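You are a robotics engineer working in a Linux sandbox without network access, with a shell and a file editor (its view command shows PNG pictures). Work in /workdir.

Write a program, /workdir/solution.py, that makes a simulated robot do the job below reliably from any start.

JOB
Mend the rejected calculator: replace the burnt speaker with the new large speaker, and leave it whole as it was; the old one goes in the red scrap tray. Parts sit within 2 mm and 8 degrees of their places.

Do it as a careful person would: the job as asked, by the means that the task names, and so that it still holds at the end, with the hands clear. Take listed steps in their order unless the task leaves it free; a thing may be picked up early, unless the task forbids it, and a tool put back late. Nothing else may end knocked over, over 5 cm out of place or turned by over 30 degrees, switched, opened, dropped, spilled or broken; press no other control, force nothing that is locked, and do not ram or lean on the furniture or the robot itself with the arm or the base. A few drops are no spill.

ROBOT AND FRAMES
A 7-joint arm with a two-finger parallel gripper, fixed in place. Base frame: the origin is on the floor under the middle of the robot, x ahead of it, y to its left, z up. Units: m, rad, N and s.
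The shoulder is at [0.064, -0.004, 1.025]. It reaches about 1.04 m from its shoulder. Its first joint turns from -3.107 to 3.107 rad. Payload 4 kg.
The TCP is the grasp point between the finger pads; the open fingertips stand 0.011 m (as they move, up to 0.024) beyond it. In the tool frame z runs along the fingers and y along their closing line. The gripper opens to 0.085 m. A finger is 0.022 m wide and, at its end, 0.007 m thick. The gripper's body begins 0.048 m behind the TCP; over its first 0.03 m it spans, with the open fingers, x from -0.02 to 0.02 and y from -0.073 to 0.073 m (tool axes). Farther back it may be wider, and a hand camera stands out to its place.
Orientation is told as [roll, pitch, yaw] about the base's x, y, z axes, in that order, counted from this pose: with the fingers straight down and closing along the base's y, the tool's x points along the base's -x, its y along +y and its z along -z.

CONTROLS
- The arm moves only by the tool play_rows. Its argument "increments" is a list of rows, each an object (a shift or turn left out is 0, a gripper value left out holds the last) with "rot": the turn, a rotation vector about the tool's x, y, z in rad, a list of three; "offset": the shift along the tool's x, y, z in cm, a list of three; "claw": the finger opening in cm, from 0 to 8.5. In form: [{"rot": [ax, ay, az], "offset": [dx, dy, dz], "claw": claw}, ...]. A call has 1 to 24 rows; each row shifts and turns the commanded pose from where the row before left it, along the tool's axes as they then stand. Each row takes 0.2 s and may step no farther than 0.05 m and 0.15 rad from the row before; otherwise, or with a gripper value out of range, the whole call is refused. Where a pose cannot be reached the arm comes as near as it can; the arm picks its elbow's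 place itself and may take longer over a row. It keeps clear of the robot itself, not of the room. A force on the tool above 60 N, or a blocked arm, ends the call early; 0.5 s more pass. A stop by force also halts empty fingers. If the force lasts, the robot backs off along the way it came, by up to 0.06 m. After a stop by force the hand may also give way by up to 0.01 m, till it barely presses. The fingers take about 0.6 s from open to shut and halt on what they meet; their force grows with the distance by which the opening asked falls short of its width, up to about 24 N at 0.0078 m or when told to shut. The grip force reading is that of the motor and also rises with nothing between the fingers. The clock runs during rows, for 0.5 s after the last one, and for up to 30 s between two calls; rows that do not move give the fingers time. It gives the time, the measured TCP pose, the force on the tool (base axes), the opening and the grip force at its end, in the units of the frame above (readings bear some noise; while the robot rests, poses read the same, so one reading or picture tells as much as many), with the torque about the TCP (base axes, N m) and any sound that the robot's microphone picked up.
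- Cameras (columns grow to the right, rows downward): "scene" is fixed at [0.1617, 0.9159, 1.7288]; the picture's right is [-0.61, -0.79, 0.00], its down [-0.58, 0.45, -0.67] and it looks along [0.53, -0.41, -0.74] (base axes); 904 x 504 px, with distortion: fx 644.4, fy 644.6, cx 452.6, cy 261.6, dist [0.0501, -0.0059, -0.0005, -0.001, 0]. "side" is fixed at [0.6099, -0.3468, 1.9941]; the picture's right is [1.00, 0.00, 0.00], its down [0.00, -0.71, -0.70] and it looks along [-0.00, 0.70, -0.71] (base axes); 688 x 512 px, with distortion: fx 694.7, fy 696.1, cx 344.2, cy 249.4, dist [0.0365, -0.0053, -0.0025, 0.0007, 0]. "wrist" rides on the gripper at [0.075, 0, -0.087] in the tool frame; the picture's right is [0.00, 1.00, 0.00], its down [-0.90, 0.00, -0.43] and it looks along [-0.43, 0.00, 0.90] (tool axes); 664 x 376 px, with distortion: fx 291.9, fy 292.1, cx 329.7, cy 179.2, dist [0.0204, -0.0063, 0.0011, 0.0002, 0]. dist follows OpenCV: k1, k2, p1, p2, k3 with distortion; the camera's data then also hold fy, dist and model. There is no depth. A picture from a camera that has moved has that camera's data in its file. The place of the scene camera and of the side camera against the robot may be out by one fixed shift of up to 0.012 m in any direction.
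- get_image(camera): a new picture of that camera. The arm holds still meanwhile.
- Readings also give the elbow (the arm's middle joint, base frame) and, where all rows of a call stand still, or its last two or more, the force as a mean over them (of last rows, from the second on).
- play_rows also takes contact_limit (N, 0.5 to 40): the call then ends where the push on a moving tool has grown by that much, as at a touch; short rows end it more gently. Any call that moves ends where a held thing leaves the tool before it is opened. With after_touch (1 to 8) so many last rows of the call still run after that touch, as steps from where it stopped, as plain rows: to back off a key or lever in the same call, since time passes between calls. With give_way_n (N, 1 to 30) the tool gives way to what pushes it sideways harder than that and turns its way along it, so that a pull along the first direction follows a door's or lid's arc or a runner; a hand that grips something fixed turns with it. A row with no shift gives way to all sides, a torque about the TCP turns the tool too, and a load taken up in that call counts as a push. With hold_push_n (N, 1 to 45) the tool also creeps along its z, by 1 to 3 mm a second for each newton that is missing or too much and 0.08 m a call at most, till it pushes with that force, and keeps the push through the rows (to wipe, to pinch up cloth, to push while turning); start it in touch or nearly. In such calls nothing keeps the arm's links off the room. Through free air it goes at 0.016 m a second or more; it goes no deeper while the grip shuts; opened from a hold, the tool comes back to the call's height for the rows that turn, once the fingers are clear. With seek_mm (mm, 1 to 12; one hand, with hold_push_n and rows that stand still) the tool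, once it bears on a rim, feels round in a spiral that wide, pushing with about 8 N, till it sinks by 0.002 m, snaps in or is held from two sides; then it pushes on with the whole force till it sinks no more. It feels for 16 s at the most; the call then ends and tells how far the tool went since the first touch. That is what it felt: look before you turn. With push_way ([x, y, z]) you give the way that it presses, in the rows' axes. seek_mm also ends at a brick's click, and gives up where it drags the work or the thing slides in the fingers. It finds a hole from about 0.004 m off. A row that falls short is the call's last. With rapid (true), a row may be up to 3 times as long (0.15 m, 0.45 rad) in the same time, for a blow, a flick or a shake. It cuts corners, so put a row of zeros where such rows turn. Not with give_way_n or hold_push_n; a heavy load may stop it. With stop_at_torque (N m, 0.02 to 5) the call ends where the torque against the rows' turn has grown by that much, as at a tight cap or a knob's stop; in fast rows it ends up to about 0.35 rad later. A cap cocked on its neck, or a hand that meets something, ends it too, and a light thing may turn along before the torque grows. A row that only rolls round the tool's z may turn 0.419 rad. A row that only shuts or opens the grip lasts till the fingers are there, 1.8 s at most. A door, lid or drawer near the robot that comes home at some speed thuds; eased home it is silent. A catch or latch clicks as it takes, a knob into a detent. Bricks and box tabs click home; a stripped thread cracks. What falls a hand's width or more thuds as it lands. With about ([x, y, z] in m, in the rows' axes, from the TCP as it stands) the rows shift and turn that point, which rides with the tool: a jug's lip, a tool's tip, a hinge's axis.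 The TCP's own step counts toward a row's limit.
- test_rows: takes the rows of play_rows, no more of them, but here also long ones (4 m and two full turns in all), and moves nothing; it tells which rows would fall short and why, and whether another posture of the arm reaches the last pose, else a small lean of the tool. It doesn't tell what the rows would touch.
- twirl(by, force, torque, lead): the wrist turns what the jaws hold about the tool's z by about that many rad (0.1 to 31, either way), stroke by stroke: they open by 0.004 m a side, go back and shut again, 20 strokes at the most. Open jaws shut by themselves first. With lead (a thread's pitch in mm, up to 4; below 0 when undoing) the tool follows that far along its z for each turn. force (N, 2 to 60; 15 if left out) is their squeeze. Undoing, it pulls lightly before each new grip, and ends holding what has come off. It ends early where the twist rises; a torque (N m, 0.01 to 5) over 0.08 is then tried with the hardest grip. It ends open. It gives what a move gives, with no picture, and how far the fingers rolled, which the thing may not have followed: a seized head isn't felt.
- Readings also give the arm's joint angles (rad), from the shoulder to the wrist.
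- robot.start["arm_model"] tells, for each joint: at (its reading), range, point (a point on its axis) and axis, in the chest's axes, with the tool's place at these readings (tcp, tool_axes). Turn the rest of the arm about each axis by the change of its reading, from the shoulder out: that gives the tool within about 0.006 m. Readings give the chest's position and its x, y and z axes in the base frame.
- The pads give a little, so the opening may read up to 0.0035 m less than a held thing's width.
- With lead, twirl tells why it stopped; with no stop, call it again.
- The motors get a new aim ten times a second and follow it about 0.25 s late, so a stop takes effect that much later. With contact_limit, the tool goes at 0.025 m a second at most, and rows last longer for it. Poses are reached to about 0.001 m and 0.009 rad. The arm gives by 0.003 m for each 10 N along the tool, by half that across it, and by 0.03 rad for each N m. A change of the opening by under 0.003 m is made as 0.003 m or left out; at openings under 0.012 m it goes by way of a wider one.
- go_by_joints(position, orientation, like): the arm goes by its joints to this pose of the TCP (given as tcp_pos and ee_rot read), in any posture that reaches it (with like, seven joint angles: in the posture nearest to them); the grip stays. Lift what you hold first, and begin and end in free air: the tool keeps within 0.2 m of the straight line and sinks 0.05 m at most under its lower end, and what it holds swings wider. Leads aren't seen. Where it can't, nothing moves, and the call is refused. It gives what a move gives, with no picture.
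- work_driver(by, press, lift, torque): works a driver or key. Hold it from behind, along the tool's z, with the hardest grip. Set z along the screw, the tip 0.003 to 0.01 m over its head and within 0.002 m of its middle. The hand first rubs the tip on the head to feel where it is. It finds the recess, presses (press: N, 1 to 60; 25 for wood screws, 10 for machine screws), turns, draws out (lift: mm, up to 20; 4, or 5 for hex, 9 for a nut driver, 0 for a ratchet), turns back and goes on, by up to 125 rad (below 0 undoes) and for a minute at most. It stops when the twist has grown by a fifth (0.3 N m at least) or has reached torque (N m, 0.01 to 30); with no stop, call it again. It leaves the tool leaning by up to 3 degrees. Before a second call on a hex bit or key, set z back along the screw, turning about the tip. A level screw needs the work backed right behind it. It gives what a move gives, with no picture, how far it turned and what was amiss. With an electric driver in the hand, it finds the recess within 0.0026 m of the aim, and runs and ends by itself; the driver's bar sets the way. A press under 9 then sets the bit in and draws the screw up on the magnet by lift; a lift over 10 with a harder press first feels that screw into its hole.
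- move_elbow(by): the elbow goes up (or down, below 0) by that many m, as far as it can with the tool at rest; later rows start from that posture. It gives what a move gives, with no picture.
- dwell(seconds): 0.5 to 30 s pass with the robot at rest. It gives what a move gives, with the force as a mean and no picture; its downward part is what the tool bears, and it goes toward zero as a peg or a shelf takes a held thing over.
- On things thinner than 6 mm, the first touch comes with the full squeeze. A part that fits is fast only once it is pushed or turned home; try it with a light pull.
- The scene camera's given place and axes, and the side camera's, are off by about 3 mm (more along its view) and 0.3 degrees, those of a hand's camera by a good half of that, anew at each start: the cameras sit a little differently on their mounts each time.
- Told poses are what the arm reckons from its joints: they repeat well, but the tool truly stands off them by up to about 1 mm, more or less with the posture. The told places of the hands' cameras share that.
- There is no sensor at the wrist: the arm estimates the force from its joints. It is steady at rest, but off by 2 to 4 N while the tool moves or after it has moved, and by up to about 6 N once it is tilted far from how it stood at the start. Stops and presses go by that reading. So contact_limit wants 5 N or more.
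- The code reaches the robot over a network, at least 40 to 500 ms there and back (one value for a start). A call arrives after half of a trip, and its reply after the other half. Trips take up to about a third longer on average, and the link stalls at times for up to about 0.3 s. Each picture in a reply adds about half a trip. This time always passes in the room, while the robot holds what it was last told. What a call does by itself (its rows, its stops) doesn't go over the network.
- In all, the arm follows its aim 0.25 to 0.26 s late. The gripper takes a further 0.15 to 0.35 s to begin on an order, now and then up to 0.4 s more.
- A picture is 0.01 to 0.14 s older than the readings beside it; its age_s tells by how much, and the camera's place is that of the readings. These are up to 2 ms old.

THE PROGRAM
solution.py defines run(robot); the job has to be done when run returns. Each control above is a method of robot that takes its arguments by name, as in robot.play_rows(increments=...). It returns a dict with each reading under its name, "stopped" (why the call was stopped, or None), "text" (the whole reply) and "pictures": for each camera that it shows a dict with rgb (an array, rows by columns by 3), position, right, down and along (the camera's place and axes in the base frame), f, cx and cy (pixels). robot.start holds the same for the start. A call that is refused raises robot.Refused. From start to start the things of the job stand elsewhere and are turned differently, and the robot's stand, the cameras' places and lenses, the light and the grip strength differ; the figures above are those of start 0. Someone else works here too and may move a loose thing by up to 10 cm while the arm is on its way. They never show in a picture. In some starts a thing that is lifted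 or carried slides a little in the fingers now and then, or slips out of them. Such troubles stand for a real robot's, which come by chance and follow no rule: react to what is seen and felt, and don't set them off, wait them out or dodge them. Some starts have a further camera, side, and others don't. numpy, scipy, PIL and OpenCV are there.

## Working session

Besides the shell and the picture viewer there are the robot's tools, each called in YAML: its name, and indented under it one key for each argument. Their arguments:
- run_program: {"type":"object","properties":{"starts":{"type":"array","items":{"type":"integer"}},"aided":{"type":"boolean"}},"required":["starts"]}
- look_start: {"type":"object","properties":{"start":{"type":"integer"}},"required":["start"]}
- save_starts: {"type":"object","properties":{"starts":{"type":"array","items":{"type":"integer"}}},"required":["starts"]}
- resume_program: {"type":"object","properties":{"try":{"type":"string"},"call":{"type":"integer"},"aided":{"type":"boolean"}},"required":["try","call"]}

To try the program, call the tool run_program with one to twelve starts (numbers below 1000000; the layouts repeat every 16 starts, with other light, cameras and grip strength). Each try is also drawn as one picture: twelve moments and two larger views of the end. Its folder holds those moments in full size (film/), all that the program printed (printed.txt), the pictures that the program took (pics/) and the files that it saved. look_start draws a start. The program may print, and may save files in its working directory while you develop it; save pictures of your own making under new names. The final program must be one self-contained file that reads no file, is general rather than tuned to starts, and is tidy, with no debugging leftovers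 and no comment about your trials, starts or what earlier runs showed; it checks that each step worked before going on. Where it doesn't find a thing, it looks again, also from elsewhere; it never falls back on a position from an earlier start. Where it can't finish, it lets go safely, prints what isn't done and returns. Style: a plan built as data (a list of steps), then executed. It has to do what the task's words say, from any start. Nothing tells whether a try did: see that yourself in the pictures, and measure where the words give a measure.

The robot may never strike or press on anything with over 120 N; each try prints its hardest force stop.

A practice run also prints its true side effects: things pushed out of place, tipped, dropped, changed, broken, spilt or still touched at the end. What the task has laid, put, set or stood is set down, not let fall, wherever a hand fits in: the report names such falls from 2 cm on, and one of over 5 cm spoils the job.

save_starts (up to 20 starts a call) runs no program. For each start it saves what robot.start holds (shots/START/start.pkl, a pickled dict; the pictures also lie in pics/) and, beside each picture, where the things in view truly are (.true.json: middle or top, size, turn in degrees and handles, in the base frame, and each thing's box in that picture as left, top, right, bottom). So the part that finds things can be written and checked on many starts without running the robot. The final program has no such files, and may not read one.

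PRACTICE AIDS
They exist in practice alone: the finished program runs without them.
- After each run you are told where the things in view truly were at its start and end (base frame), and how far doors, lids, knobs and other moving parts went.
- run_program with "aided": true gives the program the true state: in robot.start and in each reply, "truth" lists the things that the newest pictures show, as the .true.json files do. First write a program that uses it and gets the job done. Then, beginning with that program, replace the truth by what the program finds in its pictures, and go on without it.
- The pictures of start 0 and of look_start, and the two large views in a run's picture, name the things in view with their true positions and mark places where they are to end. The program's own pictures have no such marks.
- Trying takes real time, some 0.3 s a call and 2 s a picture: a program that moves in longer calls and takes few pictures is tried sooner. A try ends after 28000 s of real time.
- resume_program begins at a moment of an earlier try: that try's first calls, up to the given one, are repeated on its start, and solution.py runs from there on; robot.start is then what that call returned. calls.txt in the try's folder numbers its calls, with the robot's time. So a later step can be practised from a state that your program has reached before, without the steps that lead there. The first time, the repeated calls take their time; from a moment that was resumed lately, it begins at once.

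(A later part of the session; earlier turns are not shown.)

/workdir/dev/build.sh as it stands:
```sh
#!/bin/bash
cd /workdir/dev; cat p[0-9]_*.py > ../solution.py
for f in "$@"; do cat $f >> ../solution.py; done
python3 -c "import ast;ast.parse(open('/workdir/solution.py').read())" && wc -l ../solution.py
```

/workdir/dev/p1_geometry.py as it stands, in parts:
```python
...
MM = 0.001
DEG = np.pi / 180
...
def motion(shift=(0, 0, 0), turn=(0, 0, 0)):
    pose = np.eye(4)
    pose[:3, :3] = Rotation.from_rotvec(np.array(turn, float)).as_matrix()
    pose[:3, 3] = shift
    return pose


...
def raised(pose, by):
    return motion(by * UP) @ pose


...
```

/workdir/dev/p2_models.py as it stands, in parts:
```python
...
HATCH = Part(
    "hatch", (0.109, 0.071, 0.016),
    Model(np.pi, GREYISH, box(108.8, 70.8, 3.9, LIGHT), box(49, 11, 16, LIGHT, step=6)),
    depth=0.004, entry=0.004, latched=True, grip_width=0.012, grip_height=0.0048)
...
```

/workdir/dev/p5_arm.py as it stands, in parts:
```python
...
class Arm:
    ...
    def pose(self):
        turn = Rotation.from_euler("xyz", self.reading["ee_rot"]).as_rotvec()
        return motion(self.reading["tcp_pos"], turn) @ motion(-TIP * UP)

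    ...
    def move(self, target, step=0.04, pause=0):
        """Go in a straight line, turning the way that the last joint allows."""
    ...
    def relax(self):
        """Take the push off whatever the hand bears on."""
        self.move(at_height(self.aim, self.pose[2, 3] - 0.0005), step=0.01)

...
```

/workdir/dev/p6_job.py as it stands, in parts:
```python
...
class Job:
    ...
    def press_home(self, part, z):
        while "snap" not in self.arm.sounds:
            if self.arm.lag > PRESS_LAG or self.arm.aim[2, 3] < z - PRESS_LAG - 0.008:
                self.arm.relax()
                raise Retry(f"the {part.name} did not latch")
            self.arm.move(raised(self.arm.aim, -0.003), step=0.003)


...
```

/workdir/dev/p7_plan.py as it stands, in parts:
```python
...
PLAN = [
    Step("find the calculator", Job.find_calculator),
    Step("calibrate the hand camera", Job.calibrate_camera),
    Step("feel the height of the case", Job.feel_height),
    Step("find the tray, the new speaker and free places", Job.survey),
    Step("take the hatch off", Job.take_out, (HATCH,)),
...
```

View /workdir/runs/017_start101/film.png

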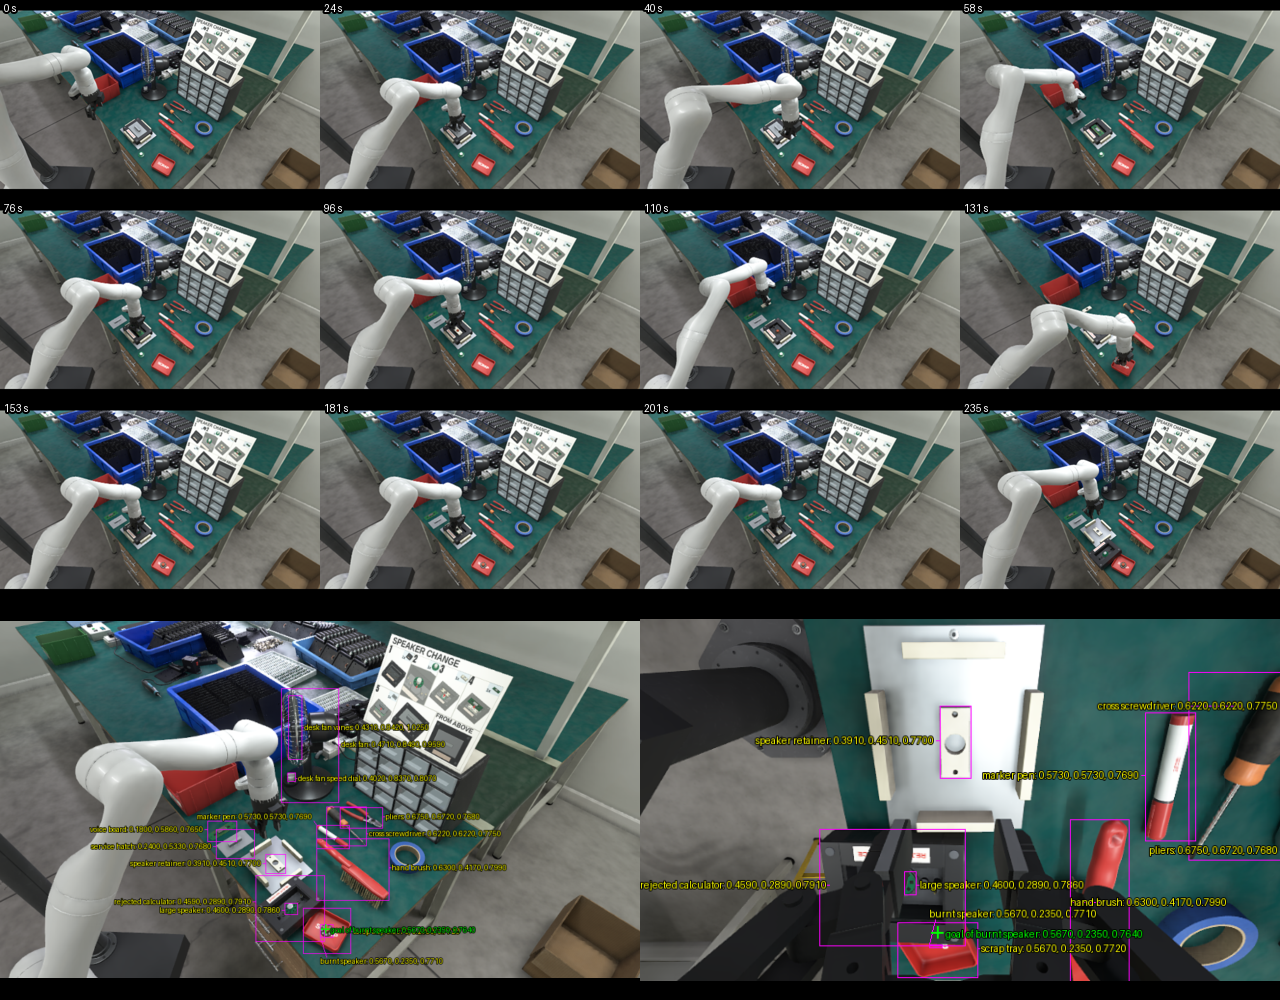

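```bash
cd /workdir; for s in 100 101 102 103 104 105; do echo == $s; grep -B5 " pop " runs/017_start$s/log.txt | grep "arm\|--" | cut -c1-130 | awk '{ $1="";$2="";$3=""; print }' | head -21; done | cut -c1-110 | head -130
```

```text
== 100
   (-0.1,0.3,2.9 y-0.1 l0.2,-0.0) lag 0.5 F[ 0.5 -0.2 -2.1] op 12.2 q7 1.46
   (-0.2,1.3,3.5 y0.0 l-0.7,-0.0) lag 1.1 F[ -9.6 -10.1 1.3] op 12.2 q7 1.46
   (-0.2,1.2,3.6 y-0.1 l-0.9,0.0) lag -0.8 F[-8.8 -9.1 -0.7] op 12.2 q7 1.46
   (-0.2,1.2,3.9 y-0.1 l-1.1,0.0) lag -2.5 F[-7.9 -8. -2.9] op 12.2 q7 1.46
   (-0.1,1.6,5.0 y-0.1 l-1.3,0.0) lag -3.4 F[-7.5 -7.4 -4.9] op 12.2 q7 1.46
   (-0.6,8.5,14.6 y-0.1 l0.2,-0.0) lag 4.2 F[ 0.3 -0.2 0.7] op 12.2 q7 1.46 pop
  
   (0.0,-0.7,-9.3 y-0.2 l-0.1,0.0) lag 0.9 F[-0.6 -0.4 -0.6] op 27.0 q7 1.45
   (0.1,0.1,-8.8 y-0.2 l-0.0,-0.0) lag 1.4 F[ 1.1 1.1 -0.6] op 16.0 q7 1.45
   (0.1,0.1,-8.5 y-0.2 l-0.0,-0.0) lag 0.8 F[ 0.2 0.1 -2.1] op 16.0 q7 1.45
   (-0.2,1.1,-7.6 y-0.2 l-0.8,0.0) lag 1.7 F[-10.3 -11.6 0. ] op 16.0 q7 1.45
   (0.1,1.5,-7.2 y-0.2 l-1.1,0.0) lag 0.1 F[-9.4 -9.6 -1.3] op 16.0 q7 1.45 pop
  
   (0.3,0.6,-22.0 y0.3 l-0.0,-0.0) lag 2.2 F[-1.7 -0.6 0.7] op 28.1 q7 1.46
   (0.3,0.6,-22.0 y0.3 l-0.0,-0.0) lag 0.5 F[-1.2 0. -0.9] op 28.1 q7 1.46
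   (0.2,1.0,-22.1 y0.2 l-0.5,-0.0) lag 0.4 F[-11. -10.8 2.6] op 28.1 q7 1.46
   (0.3,1.0,-22.1 y0.1 l-0.7,-0.0) lag -1.6 F[-10.7 -11.4 0.6] op 28.1 q7 1.46
   (0.3,1.3,-21.7 y0.2 l-0.7,-0.0) lag -3.2 F[ -9.8 -10.3 -2.2] op 28.1 q7 1.46
   (0.1,1.4,-19.3 y0.1 l-1.1,-0.0) lag -2.8 F[-8. -9. -1.7] op 28.1 q7 1.46 pop
== 101
   (-0.3,-0.1,2.1 y-0.0 l-0.0,0.0) lag 0.5 F[ 4. 2.4 -0.1] op 12.0 q7 1.29
   (-0.5,0.8,2.7 y0.0 l-0.7,-0.0) lag 1.1 F[-6. -8.6 3. ] op 12.0 q7 1.29
   (-0.5,0.8,2.9 y0.0 l-0.9,-0.0) lag -0.7 F[-5.7 -8.4 0.7] op 12.0 q7 1.29
   (-0.5,0.8,3.2 y0.0 l-1.2,-0.0) lag -2.4 F[-4.5 -6.9 -1.3] op 12.0 q7 1.29
   (-0.1,1.2,4.3 y0.0 l-1.4,-0.0) lag -3.3 F[-4.7 -5.4 -4.6] op 12.0 q7 1.29
   (-0.2,7.1,11.9 y-0.1 l-0.1,0.0) lag 2.3 F[ 1.1 0.4 -0.3] op 12.0 q7 1.29 pop
  
   (0.6,0.0,-9.0 y-0.2 l-0.1,-0.1) lag 1.2 F[0.4 0.3 0. ] op 26.7 q7 1.28
   (0.7,0.0,-8.9 y-0.2 l-0.0,-0.1) lag 1.3 F[-0.3 0.4 -0.7] op 16.0 q7 1.28
   (0.6,-0.2,-8.0 y-0.2 l-0.1,-0.1) lag 1.4 F[ 0.4 1.6 -1.2] op 16.0 q7 1.28
   (0.6,0.6,-8.0 y-0.1 l-0.7,-0.1) lag 1.4 F[-6.7 -7.9 1.4] op 16.0 q7 1.30
   (0.6,1.0,-7.5 y-0.1 l-1.0,-0.1) lag -0.1 F[-5.5 -6.6 0. ] op 16.0 q7 1.30 pop
  
   (0.4,0.2,-22.4 y0.3 l-0.1,0.1) lag 1.8 F[ 0.5 0.5 -0.8] op 38.8 q7 1.29
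   (0.3,0.3,-22.2 y0.3 l-0.0,0.1) lag 2.0 F[ 0. 0.1 -0.7] op 28.0 q7 1.29
   (0.4,0.1,-22.2 y0.3 l-0.0,0.1) lag 0.5 F[ 0.1 0.3 -3.3] op 28.0 q7 1.29
   (0.5,0.7,-22.1 y0.3 l-0.6,0.1) lag 0.6 F[ -8.2 -10.1 0.8] op 28.0 q7 1.30
   (0.5,0.6,-21.8 y0.2 l-0.9,0.1) lag -1.1 F[-8.3 -9.3 -1.1] op 28.0 q7 1.30
   (0.4,1.2,-20.1 y0.3 l-1.1,0.1) lag -1.4 F[-5.1 -6.3 -2.5] op 28.0 q7 1.30 pop
  
   (160.4,-69.2,16.6 y-89.7 l-1.0,0.2) lag 1.9 F[ 0.9 -0.9 -3.4] op 28.0 q7 0.32
== 102
   (-0.0,0.9,0.7 y-0.1 l-0.5,0.1) lag 0.3 F[-8.3 -7.8 5.6] op 12.0 q7 1.47
   (-0.0,1.0,0.8 y-0.0 l-0.7,0.1) lag -1.6 F[-9.2 -8.5 3.3] op 12.0 q7 1.47
   (-0.0,1.0,1.0 y-0.1 l-0.9,0.1) lag -3.4 F[-8.8 -7.3 0.7] op 12.0 q7 1.47
   (0.1,1.4,1.6 y-0.0 l-1.1,0.1) lag -4.8 F[-6.6 -4.8 -2.7] op 12.0 q7 1.47
   (0.1,1.1,2.2 y-0.1 l-1.3,0.1) lag -6.2 F[-5.6 -4.2 -4.8] op 12.0 q7 1.48
   (0.4,7.1,10.2 y0.0 l-0.1,0.1) lag -0.2 F[ 0.9 -1.2 -1.2] op 12.0 q7 1.48 pop
  
   (0.7,-0.5,-10.3 y-0.2 l-0.0,-0.1) lag -0.1 F[-0.9 -0.9 2.5] op 26.7 q7 1.47
   (1.1,-0.1,-9.8 y-0.2 l0.1,-0.1) lag 0.4 F[2.9 2. 0.7] op 16.0 q7 1.47
   (1.1,-0.1,-9.8 y-0.2 l0.1,-0.1) lag 0.5 F[2.9 2. 0.8] op 16.0 q7 1.47
   (0.9,0.9,-9.8 y-0.1 l-0.7,-0.1) lag 0.5 F[-9.9 -9.4 3.9] op 16.0 q7 1.47
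   (0.9,1.0,-9.8 y-0.1 l-0.8,-0.1) lag -1.5 F[-9.3 -8.6 1.6] op 16.0 q7 1.47
   (0.8,1.3,-8.8 y-0.2 l-1.1,0.0) lag -2.5 F[-6.4 -6.5 2.9] op 16.0 q7 1.47 pop
  
   (0.8,-0.5,-8.1 y-0.4 l-0.1,-0.1) lag 0.1 F[ 0.1 -2.1 0.8] op 38.7 q7 1.47
   (1.3,-0.1,-23.8 y0.1 l0.0,-0.1) lag 0.4 F[1.6 1.4 1.1] op 38.5 q7 1.47
   (1.3,-0.2,-23.8 y0.1 l0.2,-0.1) lag 0.4 F[2. 0. 1.3] op 28.0 q7 1.47 pop
== 103
   (0.7,0.9,1.0 y-0.2 l-0.8,0.1) lag -1.5 F[-10. -13.6 6.1] op 12.0 q7 1.57
   (0.8,0.9,1.1 y-0.2 l-0.9,0.1) lag -3.4 F[ -9.3 -12.6 3.6] op 12.0 q7 1.57
   (0.9,0.9,1.2 y-0.2 l-1.0,0.0) lag -5.3 F[ -8.3 -11.5 1.2] op 12.0 q7 1.57
   (0.9,0.9,1.4 y-0.2 l-1.2,0.0) lag -7.1 F[ -7.3 -10.6 0.3] op 12.0 q7 1.57
   (0.6,1.0,1.7 y-0.2 l-1.4,0.0) lag -8.8 F[-5.6 -8.7 -2.3] op 12.0 q7 1.57
   (1.2,8.1,13.4 y-0.2 l0.1,0.0) lag 0.9 F[-1.7 0.3 -1.5] op 12.0 q7 1.57 pop
  
   (0.4,1.0,-10.1 y-0.2 l-0.9,0.0) lag 0.4 F[-11.9 -12.4 5.8] op 16.0 q7 1.56
   (0.4,1.0,-10.1 y-0.2 l-1.1,0.0) lag -1.6 F[-13.4 -13.6 5.2] op 16.0 q7 1.56
   (0.4,1.0,-10.0 y-0.2 l-1.2,0.0) lag -3.5 F[-12.7 -12.7 2.6] op 16.0 q7 1.56
   (0.2,0.8,-9.6 y-0.2 l-1.3,0.0) lag -5.1 F[-10.9 -10.9 0.1] op 16.0 q7 1.56
   (0.2,0.8,-9.4 y-0.2 l-1.5,0.0) lag -6.9 F[-9.5 -9.5 -1.4] op 16.0 q7 1.56
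   (-0.1,1.4,-8.1 y-0.2 l-1.5,-0.1) lag -7.6 F[-7.4 -9. -3.5] op 16.0 q7 1.56 pop
  
   (0.3,0.4,-24.7 y0.2 l-0.0,0.1) lag -0.5 F[-2.2 0.1 -0.3] op 28.0 q7 1.58
   (0.3,0.4,-24.7 y0.2 l-0.0,0.1) lag 0.5 F[-2.3 0.1 -0.1] op 28.0 q7 1.58
   (0.7,0.9,-24.7 y0.1 l-0.7,0.1) lag 0.5 F[-13.7 -13.6 4.6] op 28.0 q7 1.57
   (0.6,0.9,-24.7 y0.1 l-0.8,0.1) lag -1.5 F[-15.5 -15.3 4.2] op 28.0 q7 1.57
   (0.6,0.8,-24.6 y0.1 l-0.9,0.1) lag -3.4 F[-14.6 -13.8 1.3] op 28.0 q7 1.57
   (0.3,1.2,-23.3 y0.1 l-1.3,0.1) lag -4.1 F[-10.1 -8.7 -0.8] op 28.0 q7 1.57 pop
== 104
   (0.1,0.4,0.9 y0.1 l-0.6,-0.0) lag 0.2 F[ -9.8 -11.2 10.8] op 12.1 q7 1.35
   (0.2,0.4,1.0 y0.1 l-0.7,-0.0) lag -1.7 F[ -8.9 -10.1 7.4] op 12.1 q7 1.35
   (0.2,0.4,1.3 y0.0 l-1.0,-0.0) lag -3.4 F[-7.5 -7.7 4. ] op 12.1 q7 1.35
   (-0.0,0.7,1.8 y0.1 l-1.3,-0.0) lag -4.9 F[-7.2 -6.6 0.9] op 12.1 q7 1.36
   (0.1,0.5,2.4 y0.1 l-1.5,-0.0) lag -6.3 F[-7.2 -6.3 -1. ] op 12.1 q7 1.36
   (0.1,8.1,11.0 y-0.0 l-0.0,0.0) lag 0.3 F[0.3 1.8 4.6] op 12.1 q7 1.35 pop
  
   (0.4,0.3,-10.1 y0.2 l0.2,-0.1) lag 0.1 F[1.4 1.5 3.6] op 16.1 q7 1.36
   (0.4,0.3,-10.1 y0.2 l0.2,-0.1) lag 0.5 F[1.5 1.5 3.7] op 16.1 q7 1.36
   (0.3,0.4,-10.2 y0.2 l-0.6,-0.1) lag 0.4 F[-7.5 -9.9 10.2] op 16.1 q7 1.36
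   (0.4,0.4,-10.2 y0.2 l-0.6,-0.1) lag -1.6 F[-6.9 -9. 6.9] op 16.1 q7 1.36
   (0.4,0.4,-10.1 y0.2 l-0.7,-0.1) lag -3.5 F[-6. -8. 3.7] op 16.1 q7 1.36
   (0.3,0.9,-7.8 y0.2 l-1.1,-0.1) lag -3.2 F[-7.2 -7.3 2. ] op 16.1 q7 1.36 pop
  
   (0.1,0.2,-24.1 y0.1 l0.1,-0.1) lag 0.1 F[0.4 0. 4.6] op 27.9 q7 1.34
   (0.1,0.2,-24.1 y0.1 l0.1,-0.1) lag 0.5 F[0.4 0.1 4.7] op 27.9 q7 1.34
   (0.1,0.2,-24.1 y0.1 l-0.2,-0.1) lag 0.5 F[-10.7 -10.6 9.5] op 27.9 q7 1.35
   (0.2,0.2,-24.0 y0.1 l-0.4,-0.1) lag -1.4 F[-9.8 -9.5 6.2] op 27.9 q7 1.35
   (0.2,0.3,-23.8 y0.1 l-0.6,-0.1) lag -3.2 F[-7.6 -8. 3.3] op 27.9 q7 1.35
   (0.3,0.7,-22.0 y0.1 l-1.1,-0.1) lag -3.4 F[-7.2 -7.6 3.1] op 27.9 q7 1.35 pop
== 105
   (-0.4,1.3,1.1 y0.1 l-0.7,-0.1) lag 0.3 F[ -5.2 -10.2 5.1] op 12.0 q7 1.46
   (-0.4,1.3,1.2 y0.1 l-0.8,-0.1) lag -1.6 F[-5.2 -8.4 1.9] op 12.0 q7 1.46
   (-0.4,1.3,1.5 y0.1 l-1.0,-0.1) lag -3.3 F[-3.9 -6.7 -0.2] op 12.0 q7 1.46
   (-0.6,1.4,1.8 y0.1 l-1.1,-0.1) lag -5.0 F[-3.1 -6.6 -1.4] op 12.0 q7 1.46
   (-0.6,1.5,2.9 y0.1 l-1.2,-0.1) lag -5.9 F[-3.8 -6.4 -2.4] op 12.0 q7 1.46
   (-0.7,7.5,10.9 y0.2 l-0.1,-0.1) lag 0.1 F[-0.5 1.5 -0.9] op 12.0 q7 1.46 pop
  
   (-0.2,0.3,-10.1 y0.0 l0.0,0.1) lag 0.1 F[0.2 1. 1.5] op 16.1 q7 1.45
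   (-0.2,0.3,-10.1 y0.0 l0.0,0.1) lag 0.5 F[0.1 1.2 1.5] op 16.1 q7 1.45
   (-0.1,1.2,-10.1 y0.0 l-1.0,0.1) lag 0.5 F[-10.4 -9.2 6.4] op 16.1 q7 1.45
   (-0.1,1.2,-10.1 y0.0 l-1.0,0.1) lag -1.5 F[-9.8 -8.6 4.1] op 16.1 q7 1.45
   (-0.2,1.2,-10.0 y0.0 l-1.1,0.1) lag -3.4 F[-9. -7.5 1.4] op 16.1 q7 1.45
   (-0.1,1.5,-9.7 y0.0 l-1.3,-0.0) lag -5.1 F[-7. -4.3 -1.6] op 16.1 q7 1.45 pop
  
   (0.6,0.2,-23.6 y0.1 l0.0,-0.1) lag 0.6 F[1. 2.7 0.4] op 28.1 q7 1.45
   (0.6,0.2,-23.6 y0.1 l0.0,-0.1) lag 0.5 F[1.1 2.5 0.3] op 28.1 q7 1.45
   (0.3,1.2,-23.8 y0.1 l-0.6,-0.1) lag 0.3 F[-8.2 -9.2 3.9] op 28.1 q7 1.46
   (0.2,1.3,-23.8 y0.1 l-0.6,-0.1) lag -1.7 F[-7.2 -8. 0.9] op 28.1 q7 1.46
   (0.2,1.2,-23.6 y0.1 l-0.8,-0.1) lag -3.5 F[-6.7 -6.7 -1.2] op 28.1 q7 1.46
   (-0.2,1.3,-20.5 y0.1 l-1.0,-0.1) lag -2.4 F[-5.5 -7. -1.9] op 28.1 q7 1.45 pop
```

```bash
cd /workdir; awk '/STEP put the retainer back/{f=1} /STEP put the voice/{f=0} f' runs/017_start100/log.txt | grep -v "   look" | cut -c1-170 | head -90
```

```text
129  176.2 STEP put the retainer back
130  177.9    arm (1.4,0.9,26.4 y0.7 l0.2,-0.7) lag 1.4 F[-1.5  1.9 -2.1] op 39.5 q7 1.46  
131  181.3    arm (268.3,-71.2,27.3 y-90.2 l0.1,-0.0) lag 2.3 F[-0.9  0.6 -2.1] op 39.5 q7 0.50  
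132  181.3  settle (267.7,-71.0,-40.0 y-90.0 l0.0,-0.0) m 1.00 s 1.00
132  181.3  resight retainer True (267.7,-71.0,-40.0 y-90.0 l0.0,-0.0) 
133  183.2    arm (267.6,-71.7,-20.6 y-90.1 l0.1,-0.0) lag 1.6 F[-0.2 -0.7 -1.9] op 39.5 q7 0.51  
134  183.2  settle (267.8,-71.4,-40.0 y-90.0 l-0.0,-0.0) m 0.98 s 1.00
134  183.2  resight retainer True (267.8,-71.4,-40.0 y-90.0 l-0.0,-0.0) 
135  185.2    arm (268.4,-71.7,-36.2 y-90.1 l0.1,-0.0) lag 2.0 F[-0.2 -0.8 -0.1] op 39.5 q7 0.51  
136  186.5    arm (268.2,-71.5,-36.0 y-90.1 l0.1,-0.0) lag 2.2 F[-0.3 -1.  -0.2] op 28.1 q7 0.51  
137  188.1    arm (267.5,-71.3,15.9 y-90.1 l0.1,-0.0) lag 2.1 F[-0.6 -0.6  0.2] op 28.1 q7 0.49  
138  191.4    arm (0.1,-0.0,15.5 y-0.1 l0.1,-0.2) lag 1.7 F[-2.4 -0.8 -0.1] op 28.1 q7 1.45  
139  191.4  infingers retainer (-2.4,-0.1,13.5 y0.0 l-0.0,1.4) m 0.88 held [-3.4 -0.1 -2.1] [-0.   1.7  0.3] 
139  191.4  case (-0.5,0.4,0.0 y0.0 l-0.0,0.0) 
140  193.5    arm (2.6,0.1,-11.0 y-0.2 l-0.1,-1.6) lag 1.7 F[-0.6  0.7 -1.1] op 28.1 q7 1.43  
141  193.5  infingers retainer (0.6,0.2,-14.5 y-0.0 l-0.2,-1.2) m 0.91 held [-2.2 -0.1 -3.6] [-0.   0.4  0.3] 
141  193.5  case (-0.4,0.4,0.1 y0.0 l-0.0,0.0) 
142  195.1    arm (1.0,0.8,-8.7 y0.3 l0.3,-0.4) lag 2.4 F[ 0.1  1.6 -0.6] op 28.1 q7 1.45  
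143  195.1  infingers retainer (-0.5,0.2,-12.3 y0.5 l0.2,0.0) m 0.90 held [-2.2 -0.2 -3.6] [-0.   0.5  0.4] 
143  195.1  case (-0.3,0.4,0.1 y0.1 l-0.0,0.0) 
144  196.7    arm (1.2,0.4,-10.0 y-0.3 l0.3,-0.5) lag 1.7 F[-0.4  1.2 -0.9] op 28.1 q7 1.44  
145  197.8    arm (0.9,1.3,-12.0 y-0.3 l0.1,-0.2) lag 5.7 F[-1.  -1.1  4.9] op 28.1 q7 1.45  
145  197.8  sink 10.3
145  197.8 EXC Retry the retainer did not sink into its seat
146  199.4    arm (1.1,0.6,18.0 y-0.3 l-0.0,-0.1) lag 2.1 F[-0.3 -1.2 -0.8] op 28.1 q7 1.45  
147  200.6    arm (2.1,-0.3,17.8 y-0.3 l-0.0,-0.1) lag 1.9 F[-0.5 -0.8 -0.9] op 28.1 q7 1.45  
148  200.6  infingers retainer (-0.8,-0.4,16.0 y-0.1 l-0.1,1.6) m 0.86 held [-3.5 -0.1 -2. ] [-0.   1.7  0.3] 
148  200.6  case (-0.3,0.3,0.2 y-0.0 l-0.0,0.0) 
149  202.6    arm (3.4,0.5,-11.0 y-0.3 l-0.0,-2.0) lag 1.8 F[-0.1  0.1  0.9] op 28.1 q7 1.42  
150  202.6  infingers retainer (1.7,0.6,-14.2 y-0.1 l-0.1,-1.3) m 0.87 held [-2.6 -0.2 -3.1] [-0.   0.8  0.3] 
150  202.6  case (-0.4,0.6,-0.0 y0.0 l-0.0,-0.0) 
151  204.1    arm (1.1,1.4,-9.7 y-0.3 l0.3,-0.9) lag 1.9 F[ 0.  -1.4  1.2] op 28.1 q7 1.43  
152  205.2    arm (1.0,1.3,-9.9 y-0.3 l0.3,-0.9) lag 1.7 F[-0.1 -1.4  1.2] op 28.1 q7 1.43  
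153  205.2  infingers retainer (-0.3,0.9,-13.6 y-0.0 l0.2,-0.7) m 0.88 held [-2.1 -0.1 -3.8] [-0.   0.3  0.3] 
153  205.2  case (-0.5,0.4,0.0 y0.0 l-0.0,0.0) 
154  206.8    arm (1.3,0.5,-9.4 y-0.3 l-0.0,-0.0) lag 1.6 F[ 0.5 -0.6 -0.2] op 28.1 q7 1.44  
155  207.9    arm (1.1,0.9,-12.1 y-0.3 l0.2,-0.1) lag 4.9 F[ 0.3 -1.   3.4] op 28.1 q7 1.44  
155  207.9  sink 10.1
155  207.9 EXC Retry the retainer did not sink into its seat
156  209.3    arm (1.0,0.5,18.0 y-0.3 l0.1,-0.0) lag 2.0 F[ 0.5  0.  -0.9] op 28.1 q7 1.44  
157  210.4    arm (1.7,-0.4,17.5 y-0.3 l0.1,-0.0) lag 1.5 F[ 0.4 -0.3 -0.4] op 28.1 q7 1.44  
158  210.4  infingers retainer (-0.8,-0.7,15.7 y-0.1 l-0.0,1.6) m 0.89 held [-3.4 -0.1 -2.1] [-0.   1.7  0.3] 
158  210.4  case (-0.1,0.3,-0.0 y0.0 l-0.0,0.0) 
159  212.4    arm (4.0,1.1,-10.6 y-0.3 l-0.1,-1.9) lag 2.1 F[ 0.8  1.7 -1.7] op 28.1 q7 1.42  
160  212.4  infingers retainer (1.9,0.7,-14.1 y-0.1 l-0.2,-1.1) m 0.87 held [-2.7 -0.2 -3. ] [-0.   0.9  0.3] 
160  212.4  case (-0.4,0.6,-0.0 y0.0 l-0.0,-0.0) 
161  214.0    arm (2.1,0.7,-9.9 y-0.3 l0.2,-0.8) lag 1.8 F[ 0.2  1.5 -1.1] op 28.1 q7 1.43  
162  214.0  infingers retainer (0.9,0.7,-13.5 y-0.1 l0.1,-0.4) m 0.89 held [-2.2 -0.1 -3.7] [-0.   0.5  0.3] 
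162  214.0  case (-0.2,0.5,0.0 y0.0 l-0.0,0.0) 
163  215.6    arm (2.0,0.8,-9.8 y-0.3 l0.2,-0.8) lag 1.3 F[ 0.2  1.5 -1. ] op 28.1 q7 1.43  
164  216.8    arm (1.9,1.1,-14.9 y-0.3 l0.2,-0.8) lag 2.2 F[-0.9  1.1 -1.5] op 28.1 q7 1.43  
165  217.9    arm (2.0,0.8,-20.2 y-0.3 l0.2,-0.7) lag 2.9 F[0.  1.9 1.3] op 28.1 q7 1.44  
166  219.1    arm (1.8,1.4,-20.9 y-0.1 l0.3,-0.3) lag 8.2 F[-1.9  0.1 10.1] op 28.1 q7 1.45  
166  219.1  sink 1.4
167  220.1    arm (1.9,1.4,-21.0 y-0.1 l0.3,-0.3) lag 11.1 F[-2.9 -0.8 12.7] op 28.1 q7 1.45  
168  221.0    arm (1.7,1.1,-21.6 y-0.1 l0.2,-0.2) lag 13.5 F[-4.3 -2.  15.5] op 28.1 q7 1.45 snap 
169  222.2    arm (2.1,0.3,-22.0 y-0.2 l0.1,-0.2) lag 0.1 F[-0.9  2.9 -0.8] op 28.1 q7 1.45  
170  223.5    arm (2.2,0.5,-20.4 y-0.2 l0.1,-0.2) lag 1.7 F[-1.7  1.4  0. ] op 38.8 q7 1.45  
171  225.1    arm (2.0,0.7,26.6 y-0.2 l0.1,-0.2) lag 1.6 F[-1.7  0.8 -0.4] op 38.8 q7 1.44  
172  225.1  case (0.3,-0.5,0.0 y0.0 l-0.0,0.0) 
172  225.1  settle (0.9,-0.5,-26.0 y0.2 l-0.0,-0.0) m 0.93 s 1.00
```

```bash
cd /workdir; cat > dev/x_unlatch.py <<'EOF'

STRATS=[(8,0,0),(12,0,0),(16,0,0),(8,1,0),(12,.5,0),(-12,0,0),(-12,.5,0),(12,0,.4),(12,0,-.4),(8,0,0),(12,0,0),(16,0,0)]
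_un=Job.unlatch
def xun(self,part):
    arm=self.arm
    for push,grow,roll in STRATS:
        arm.relax(); start=arm.aim; z0=arm.pose[2,3]; F0=np.array(arm.reading['contact_force']); arm.sounds=''; rise=0; Fl=0; trace=[]
        for k,pull in enumerate(np.arange(0,0.0201,0.002)):
            p=push*MM+np.sign(push)*grow*pull
            arm.move(start@motion((0,p,pull),(roll*k*DEG,0,0)),step=0.004)
            F=np.array(arm.reading['contact_force'])-F0
            if 'pop' in arm.sounds: break
            rise=arm.pose[2,3]-z0; trace.append(f'{np.hypot(*F[:2]):.0f}/{F[2]:.0f}')
            if rise>0.004: break
        pop='pop' in arm.sounds
        print(part.name[:5],push,grow,roll,'POP' if pop else '---',f'pull {pull*1e3:.0f} rise {rise*1e3:.1f}',' '.join(trace[:1]+trace[-2:]))
        arm.move(raised(start,max(pull,0.006) if part is HATCH else 0.004),pause=1)
        arm.sounds=''
        arm.move(start,step=0.004)
        if pop:
            try: self.press_home(part,z0)
            except Retry as e:
                print(e); break
    else: pass
    arm.relax()
    try: _un(self,part)
    except Retry as e: print(e)
Job.unlatch=xun
PLAN[7:]=[]
SAVE=False
EOF
dev/build.sh harness.py x_unlatch.py; awk '/STEP take the retainer/{f=1} /STEP lay/{f=0} f' runs/017_start102/log.txt | grep -v "   look" | cut -c1-170 | head -50
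```

```text
1214 ../solution.py
 70   97.2 STEP take the retainer out
 71   98.9    arm (-247.8,-53.3,25.1 y-90.4 l0.3,-0.0) lag 0.1 F[ 0.5 -0.8  0.6] op 38.7 q7 -0.31  
 72  102.2    arm (0.6,-0.4,25.3 y-0.3 l-0.1,-0.1) lag 0.3 F[-0.1 -1.5 -0.3] op 38.7 q7 1.47  
 73  102.2  settle (0.7,0.2,-26.0 y0.1 l-0.0,-0.0) m 0.94 s 1.00
 73  102.2  resight retainer True (0.7,0.2,-26.0 y0.1 l-0.0,-0.0) 
 74  103.9    arm (0.8,-0.5,-8.1 y-0.4 l-0.1,-0.1) lag 0.1 F[ 0.1 -2.1  0.8] op 38.7 q7 1.47  
 75  103.9  settle (0.8,0.0,-26.0 y0.2 l-0.0,-0.0) m 0.89 s 1.00
 75  103.9  resight retainer True (0.8,0.0,-26.0 y0.2 l-0.0,-0.0) 
 76  105.8    arm (1.3,-0.1,-23.8 y0.1 l0.0,-0.1) lag 0.4 F[1.6 1.4 1.1] op 38.5 q7 1.47  
 77  107.2    arm (1.3,-0.2,-23.8 y0.1 l0.2,-0.1) lag 0.4 F[2.  0.  1.3] op 28.0 q7 1.47 pop 
 78  108.2    arm (1.3,-0.2,-23.8 y0.1 l0.2,-0.1) lag 0.5 F[1.9 0.  1.2] op 28.0 q7 1.47  
 79  109.3    arm (1.4,1.3,-23.9 y0.1 l-0.8,-0.1) lag 0.4 F[-6.2 -8.2  4.2] op 28.0 q7 1.48  
 80  110.3    arm (1.4,1.3,-23.9 y0.1 l-0.9,-0.1) lag -1.6 F[-5.9 -8.   1.2] op 28.0 q7 1.48  
 81  111.3    arm (1.3,1.3,-23.9 y0.1 l-1.0,-0.1) lag -3.6 F[-5.3 -7.1 -1.8] op 28.0 q7 1.48  
 82  112.2    arm (1.0,1.3,-21.3 y0.1 l-1.0,-0.1) lag -3.0 F[-6.4 -6.4 -0.7] op 28.0 q7 1.48  
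 83  113.1    arm (1.1,1.3,-21.1 y0.1 l-1.0,-0.0) lag -4.8 F[-6.1 -5.8 -2.2] op 28.0 q7 1.48  
 84  114.1    arm (1.4,3.8,-16.0 y0.3 l-0.6,-0.1) lag -1.7 F[-5.1 -4.1  1.9] op 28.0 q7 1.48  
 85  115.1    arm (1.0,-0.5,-14.3 y0.1 l0.1,-0.1) lag -0.0 F[-0.7 -1.5 -2.7] op 28.0 q7 1.47  
 86  115.1  infingers retainer (-0.4,-0.8,-15.1 y0.2 l-0.0,1.2) m 0.86 held [-2.  -0.1 -1.1] [0.  1.4 0.1] 
 86  115.1  case (0.2,0.5,0.1 y0.0 l0.0,-0.0) 
 87  116.9    arm (1.5,-1.0,14.0 y0.1 l0.0,-0.1) lag 0.1 F[ 0.5 -0.4  1.1] op 28.0 q7 1.49  
 88  119.9    arm (-180.1,53.1,14.9 y-77.0 l-1.0,-0.1) lag 0.0 F[-0.7  0.1 -0.2] op 0.0 q7 -0.02  stopped in row 11: the held thing left the tool; the commanded pose is n
 88  119.9 EXC Dropped the retainer slipped out of the fingers
 89  121.2    arm (-179.6,52.8,15.4 y-77.1 l-1.1,-0.1) lag 0.5 F[ 0.5  0.5 -0.1] op 38.7 q7 -0.02  
 90  122.4    arm (-179.9,52.9,31.5 y-77.0 l-1.1,-0.1) lag -0.1 F[-0.4  0.6 -0.1] op 38.7 q7 -0.02  
 91  123.6    arm (-181.0,54.5,32.2 y-77.1 l0.3,0.3) lag 0.6 F[ 0.4 -1.9  1.8] op 38.7 q7 -0.02  
 92  123.6  settle (-179.0,47.0,-0.0 y-78.5 l-0.0,-0.0) m 0.12 s 1.00
 92  123.6  find (-149.5,41.9,-40.0 y115.9 l-0.0,-0.0) m 1.00 s 0.73
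 92  123.6  resight retainer False (-149.5,41.9,-40.0 y-64.1 l-0.0,-0.0) 
 93  126.0    arm (-149.5,41.1,25.6 y-64.1 l-0.2,0.2) lag 0.6 F[1.5 0.3 0.7] op 38.7 q7 0.25  
 94  126.0  settle (-149.5,41.9,-40.0 y-64.3 l0.0,-0.0) m 0.99 s 1.00
 94  126.0  resight retainer True (-149.5,41.9,-40.0 y-64.3 l0.0,-0.0) 
 95  127.9    arm (-149.3,41.6,-22.3 y-64.3 l-0.2,0.2) lag -0.1 F[ 0.3 -0.3 -0.4] op 38.7 q7 0.25  
 96  127.9  settle (-149.3,41.8,-40.0 y-64.2 l-0.0,-0.0) m 0.96 s 1.00
 96  127.9  resight retainer True (-149.3,41.8,-40.0 y-64.2 l-0.0,-0.0) 
 97  129.8    arm (-149.4,41.5,-37.8 y-64.3 l-0.2,0.2) lag 0.4 F[-0.5 -1.6  0.5] op 38.7 q7 0.25  
 98  131.1    arm (-149.3,41.4,-37.7 y-64.3 l-0.2,0.2) lag 0.5 F[-0.8 -1.2  1.6] op 28.0 q7 0.25  
 99  132.7    arm (-149.0,41.8,14.3 y-64.3 l-0.2,0.2) lag 0.5 F[1.3 0.3 2.4] op 28.0 q7 0.24  
100  134.4    arm (-211.5,63.6,14.1 y-89.8 l-0.1,-0.0) lag 0.3 F[-0.5 -1.5  0.3] op 28.0 q7 -0.29  
101  134.4  infingers retainer (-211.8,65.5,13.6 y-89.3 l1.7,0.0) m 0.83 held [-3.  -0.2 -0.7] [0.  2.  0.5] 
102  136.5    arm (-211.2,61.4,-31.0 y-90.3 l-1.8,0.0) lag 0.2 F[0.1 0.6 1.3] op 28.0 q7 -0.30  
103  137.9    arm (-211.6,61.4,-36.7 y-90.4 l-1.7,0.0) lag 0.5 F[ 1.6 -0.4  0.7] op 28.0 q7 -0.30  
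104  139.1    arm (-212.0,61.5,-37.0 y-90.3 l-1.4,0.1) lag 6.2 F[-1.3 -5.3  6.6] op 28.0 q7 -0.30  
104  139.1  sink 2.2
105  140.0    arm (-211.8,61.5,-36.9 y-90.3 l-1.7,0.0) lag 0.6 F[ 0.5 -1.8  0.8] op 28.0 q7 -0.30  
106  141.2    arm (-212.0,60.5,-38.3 y-90.3 l-2.3,0.1) lag -0.8 F[-0.1 -0.6 -1.9] op 38.7 q7 -0.30  
107  142.9    arm (-211.7,60.9,25.2 y-90.8 l-1.2,0.5) lag 0.2 F[0.8 0.3 0.8] op 38.7 q7 -0.32  
108  142.9  settle (-212.2,61.5,-40.0 y-90.1 l-0.0,-0.0) m 0.99 s 1.00
108  142.9  resight retainer True (-212.2,61.5,-40.0 y-90.1 l-0.0,-0.0) 
```

run_program:
  starts: [101,103]

```text
start 101: the program ran to its end; ended at 407 s after 399 calls; force stops 0; side effects: rp case was pushed out of place; picture: runs/018_start101/film.png
truly, at the start (base frame, m): large speaker middle [0.434, 0.294, 0.767], turned 1.0 degrees; service hatch middle [0.392, 0.449, 0.804], turned -45.0 degrees; red scrap tray top [0.567, 0.235, 0.764], turned -27.0 degrees; rejected calculator middle [0.392, 0.449, 0.783], turned -45.0 degrees
truly, at the end (base frame, m): large speaker middle [0.434, 0.294, 0.767], turned 1.0 degrees; speaker retainer middle [0.359, 0.413, 0.804], turned -59.0 degrees; voice board middle [0.352, 0.41, 0.818], turned -69.0 degrees; service hatch middle [0.239, 0.532, 0.768], turned -135.0 degrees; burnt speaker middle [0.359, 0.414, 0.802], turned -58.0 degrees; red scrap tray top [0.567, 0.235, 0.764], turned -27.0 degrees; rejected calculator middle [0.359, 0.413, 0.808], turned -59.0 degrees; marker pen middle [0.573, 0.573, 0.769], turned -39.0 degrees; scrap tray middle [0.567, 0.235, 0.772], turned -27.0 degrees; hand brush middle [0.63, 0.417, 0.799], turned -42.0 degrees; cross screwdriver middle [0.622,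 0.622, 0.775], turned -49.0 degrees; pliers middle [0.675, 0.672, 0.768], turned -37.0 degrees; desk fan vanes middle [0.431, 0.842, 1.025], turned to 0.0 degrees (shut 0.0, open 180.0)
truly, parts that move: desk fan vanes turns from 0 (shut) to 180 (open) degrees: 0 at the start, 0 to 0 on the way, 0 at the end; desk fan speed dial turns from 0 (shut) to 120 (open) degrees: 0 at the start, 0 to 0 on the way, 0 at the end; top drawer unit drawer slides from 0 (shut) to 455 (open) mm: 0 at the start, 0 to 0 on the way, 0 at the end
hatch 8 0 0 POP pull 8 rise 1.8 16/4 13/-0 14/-3
hatch 12 0 0 POP pull 16 rise 2.4 21/7 15/-10 14/-11
hatch 16 0 0 POP pull 16 rise 2.2 27/12 18/-5 17/-8
hatch 8 1 0 --- pull 20 rise 2.7 15/6 31/-10 32/-9
hatch 12 0.5 0 --- pull 4 rise 4.7 0/0 4/-0 2/-1
hatch -12 0 0 --- pull 4 rise 5.0 1/0 0/0 1/-1
hatch -12 0.5 0 --- pull 4 rise 4.4 3/1 1/1 1/1
hatch 12 0 0.4 --- pull 4 rise 4.5 3/1 2/1 2/0
hatch 12 0 -0.4 --- pull 6 rise 5.8 1/-2 1/-0 0/1
hatch 8 0 0 --- pull 4 rise 4.8 1/-0 1/1 0/2
hatch 12 0 0 --- pull 4 rise 4.6 2/-1 2/-0 2/1
hatch 16 0 0 --- pull 6 rise 6.3 0/1 1/-1 1/-1
voice 8 0 0 POP pull 4 rise 0.2 13/4 13/4 13/2
voice 12 0 0 POP pull 16 rise 2.7 20/8 12/-8 12/-11
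voice 16 0 0 POP pull 16 rise 2.6 26/9 19/-8 19/-9
voice 8 1 0 POP pull 20 rise 2.6 12/2 31/-8 32/-11
voice 12 0.5 0 POP pull 18 rise 2.5 19/6 23/-8 24/-11
voice -12 0 0 POP pull 6 rise 2.8 19/-5 20/-7 22/-10
voice -12 0.5 0 POP pull 6 rise 2.7 18/-4 22/-8 23/-11
voice 12 0 0.4 POP pull 16 rise 3.6 18/5 11/-8 10/-10
voice 12 0 -0.4 POP pull 14 rise 2.4 20/5 16/-8 16/-10
voice 8 0 0 --- pull 12 rise 7.0 11/4 7/-8 5/-7
voice 12 0 0 POP pull 14 rise 2.1 22/7 17/-3 16/-6
voice 16 0 0 POP pull 16 rise 2.5 24/8 19/-5 18/-8
the case is not to be made out
take the voice board out: the voice board slipped out of the fingers
take the voice board out: the fingers met something over the voice board
take the voice board out: the fingers met something over the voice board
take the voice board out: the fingers met something over the voice board
take the voice board out: the fingers met something over the voice board
take the voice board out: the fingers met something over the voice board
take the voice board out: the fingers met something over the voice board
take the voice board out: the fingers met something over the voice board
Stopped, because every attempt failed. Not done: take the voice board out; take the retainer out.
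calls 399 pics 32 t 407 cpu 10

start 103: the program ran to its end; ended at 215 s after 181 calls; force stops 0; side effects: rp case was pushed out of place; picture: runs/018_start103/film.png
truly, at the start (base frame, m): large speaker middle [0.601, 0.352, 0.767], turned 114.0 degrees; service hatch middle [0.534, 0.52, 0.804], turned -45.0 degrees; red scrap tray top [0.703, 0.424, 0.764], turned -49.0 degrees; rejected calculator middle [0.534, 0.52, 0.783], turned -45.0 degrees
truly, at the end (base frame, m): large speaker middle [0.601, 0.352, 0.767], turned 114.0 degrees; speaker retainer middle [0.35, 0.59, 0.774], turned -110.0 degrees; voice board middle [0.35, 0.59, 0.786], turned -110.0 degrees; service hatch middle [0.49, 0.517, 0.778], turned -137.0 degrees; red scrap tray top [0.703, 0.424, 0.764], turned -49.0 degrees; scrap tray middle [0.703, 0.424, 0.772], turned -49.0 degrees; hand brush middle [0.771, 0.488, 0.799], turned -42.0 degrees; marker pen middle [0.714, 0.644, 0.769], turned -39.0 degrees; cross screwdriver middle [0.763, 0.693, 0.775], turned -49.0 degrees; rejected calculator middle [0.35, 0.59, 0.778], turned -110.0 degrees; masking tape middle [0.961, 0.566, 0.772], turned -45.0 degrees
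truly, parts that move: desk fan vanes turns from 0 (shut) to 180 (open) degrees: 0 at the start, 0 to 0 on the way, 0 at the end; desk fan speed dial turns from 0 (shut) to 120 (open) degrees: 0 at the start, 0 to 0 on the way, 0 at the end; top drawer unit drawer slides from 0 (shut) to 455 (open) mm: 0 at the start, 0 to 0 on the way, 0 at the end
hatch 8 0 0 POP pull 6 rise 0.0 16/6 15/3 13/1
hatch 12 0 0 --- pull 20 rise 2.4 27/7 18/-8 17/-9
hatch 16 0 0 --- pull 20 rise 1.9 28/9 22/-3 22/-3
hatch 8 1 0 --- pull 8 rise 4.8 2/3 1/-5 1/-8
hatch 12 0.5 0 --- pull 6 rise 4.4 3/2 4/1 4/-1
hatch -12 0 0 --- pull 4 rise 4.6 13/-3 13/-5 10/-6
hatch -12 0.5 0 --- pull 2 rise 4.8 16/-4 16/-4 14/-2
hatch 12 0 0.4 --- pull 6 rise 5.4 1/-0 2/-4 1/-2
hatch 12 0 -0.4 --- pull 6 rise 6.0 4/1 2/-4 3/-4
hatch 8 0 0 --- pull 6 rise 5.6 4/3 3/-2 1/-5
hatch 12 0 0 --- pull 6 rise 5.4 4/3 1/-1 3/-1
hatch 16 0 0 --- pull 8 rise 4.6 23/7 17/2 15/1
the case is not to be made out
take the hatch off: something is in the way of the hatch
take the hatch off: something is in the way of the hatch
take the hatch off: the hatch slipped out of the fingers
Stopped, because the hatch is nowhere to be seen. Not done: take the hatch off; take the voice board out; take the retainer out.
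calls 181 pics 24 t 215 cpu 14
```

```bash
cd /workdir; for d in runs/016_start1 runs/017_start*; do echo == $d; awk '/STEP put the new/{f=1} /STEP put the retainer/{f=0} f' $d/log.txt | grep -v "   look\|   arm" | tail -7 | cut -c12-150; done; grep -h " sink" runs/017*/log.txt | awk '{printf "%s ", $4}'
```

```text
== runs/016_start1
 infingers new speaker (0.8,0.2,-22.0 y-0.5 l-0.1,-0.4) m 0.77 held [-0.6 -0.2 -4.3] [ 0.   0.6 -0.2]  TRUE(1.0,-0.2,-23.2 y-0.1 t1)
 case (0.1,-0.0,0.2 y-0.1 l0.0,-0.0)  TRUE(-0.4,-0.2,0.8 y-0.1 t0)
 infingers new speaker (0.7,-0.3,-22.1 y-0.1 l-0.0,-0.6) m 0.77 held [-0.4 -0.2 -4.5] [ 0.   0.4 -0.3]  TRUE(0.3,-0.9,-23.2 y-0.1 t1)
 case (0.3,0.1,-0.0 y-0.1 l0.0,-0.0)  TRUE(-0.4,-0.2,0.8 y-0.1 t0)
 sink 1.2
 case (0.0,-0.0,0.2 y-0.0 l-0.0,0.0)  TRUE(-0.4,-0.2,0.8 y-0.1 t0)
 settle (0.7,0.9,-29.8 y0.2 l0.0,0.0) m 0.93 s 0.97
== runs/017_start100
 infingers new speaker (-2.1,-0.6,14.1 y-0.6 l-0.0,0.9) m 0.78 held [-3.1 -0.3 -4.5] [ 0.   1.  -0.4] 
 case (-0.3,0.3,0.1 y0.0 l-0.0,0.0) 
 infingers new speaker (0.0,0.1,-22.8 y-0.1 l-0.2,-0.3) m 0.81 held [-2.5 -0.3 -5.3] [ 0.   0.7 -0.6] 
 case (-0.2,0.3,0.1 y0.0 l-0.0,0.0) 
 sink 1.7
 case (-0.3,0.3,-0.1 y0.0 l-0.0,-0.0) 
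 settle (1.2,0.4,-30.1 y-0.1 l-0.0,-0.0) m 0.91 s 0.97
== runs/017_start101
 infingers new speaker (1.1,-0.3,-22.6 y-0.1 l-0.1,-0.2) m 0.81 held [-1.2 -0.3 -4.8] [0.  1.3 0.1] 
 case (0.2,0.1,0.2 y0.0 l0.0,-0.0) 
 infingers new speaker (-0.2,0.5,-20.9 y-0.2 l0.2,0.1) m 0.81 held [-1.3 -0.3 -4.7] [0.  1.2 0. ] 
 case (0.2,-0.0,0.5 y0.0 l0.0,-0.0) 
 sink 2.3
 case (0.0,-0.1,-0.1 y0.0 l-0.0,0.0) 
 settle (0.9,-0.6,-30.1 y0.7 l-0.0,0.0) m 0.94 s 0.97
== runs/017_start102
 infingers new speaker (1.2,-0.5,-21.6 y-0.4 l0.2,0.3) m 0.75 held [-1.9 -0.2 -4.1] [ 0.   1.3 -0.2] 
 case (0.4,-0.2,0.1 y0.0 l0.0,0.0) 
 infingers new speaker (0.3,-0.8,-22.7 y0.1 l-0.3,-0.4) m 0.75 held [-1.8 -0.2 -4.2] [ 0.   1.1 -0.2] 
 case (0.2,-0.5,0.1 y-0.0 l-0.0,0.0) 
 sink 1.9
 case (0.2,-0.4,-0.2 y0.0 l-0.0,0.0) 
 settle (0.8,-0.9,-30.2 y0.0 l-0.0,-0.0) m 0.94 s 0.97
== runs/017_start103
 infingers new speaker (0.8,1.3,-23.4 y-0.0 l-0.0,0.1) m 0.83 held [-1.  -0.  -4.3] [0.  0.2 0. ] 
 case (0.1,0.3,-0.2 y-0.0 l0.0,-0.0) 
 infingers new speaker (0.2,-0.5,-21.5 y-0.0 l0.0,0.1) m 0.83 held [-0.9  0.  -4.4] [0.  0.2 0. ] 
 case (-0.2,0.1,0.3 y-0.0 l0.0,0.0) 
 sink 1.4
 case (-0.3,0.3,-0.0 y-0.1 l-0.0,-0.0) 
 settle (-0.1,0.9,-30.0 y-0.1 l0.0,0.0) m 0.96 s 0.97
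== runs/017_start104
 infingers new speaker (-1.5,0.4,13.5 y0.0 l0.0,0.8) m 0.79 held [-0.8 -0.3 -3.4] [ 0.   0.7 -0.2] 
 case (0.0,0.5,0.1 y0.0 l-0.0,0.0) 
 infingers new speaker (0.3,0.2,-22.3 y-0.2 l0.0,0.1) m 0.77 held [-0.6 -0.4 -3.6] [ 0.   1.1 -0.3] 
 case (0.3,0.4,0.2 y-0.0 l0.0,-0.0) 
 sink 2.0
 case (0.0,0.1,0.1 y0.0 l-0.0,0.0) 
 settle (1.2,-0.6,-29.9 y-0.1 l-0.0,0.0) m 0.92 s 0.97
== runs/017_start105
 infingers new speaker (0.7,0.5,-23.3 y0.1 l0.1,-0.1) m 0.80 held [-2.2 -0.6 -4.1] [0.  0.7 0. ] 
 case (-0.2,-0.0,-0.1 y0.0 l0.0,-0.0) 
 infingers new speaker (-0.2,0.5,-22.0 y0.0 l0.1,-0.2) m 0.81 held [-2.2 -0.6 -4.2] [0.  0.7 0.1] 
 case (-0.2,0.0,0.1 y-0.0 l0.0,-0.0) 
 sink 1.4
 case (-0.1,-0.4,0.1 y0.0 l-0.0,-0.0) 
 settle (0.9,-0.9,-29.9 y5.5 l0.0,0.0) m 0.95 s 0.96
0.3 0.2 0.8 2.6 10.3 1.7 10.3 Retry 10.1 Retry 1.4 1.8 1.2 2.4 0.4 1.6 10.5 2.2 2.3 1.2 22.5 7.8 -1.8 -0.2 0.7 2.2 1.5 1.9 1.0 1.2 1.0 4.0 0.2 1.4 1.7 4.2 1.4 2.8 1.7 1.5 0.4 0.2 1.3 2.1 0.9 2.0 1.7 1.9 1.2 0.9 -0.2 1.1 1.6 2.2 1.4 2.1 1.4 1.0 
```

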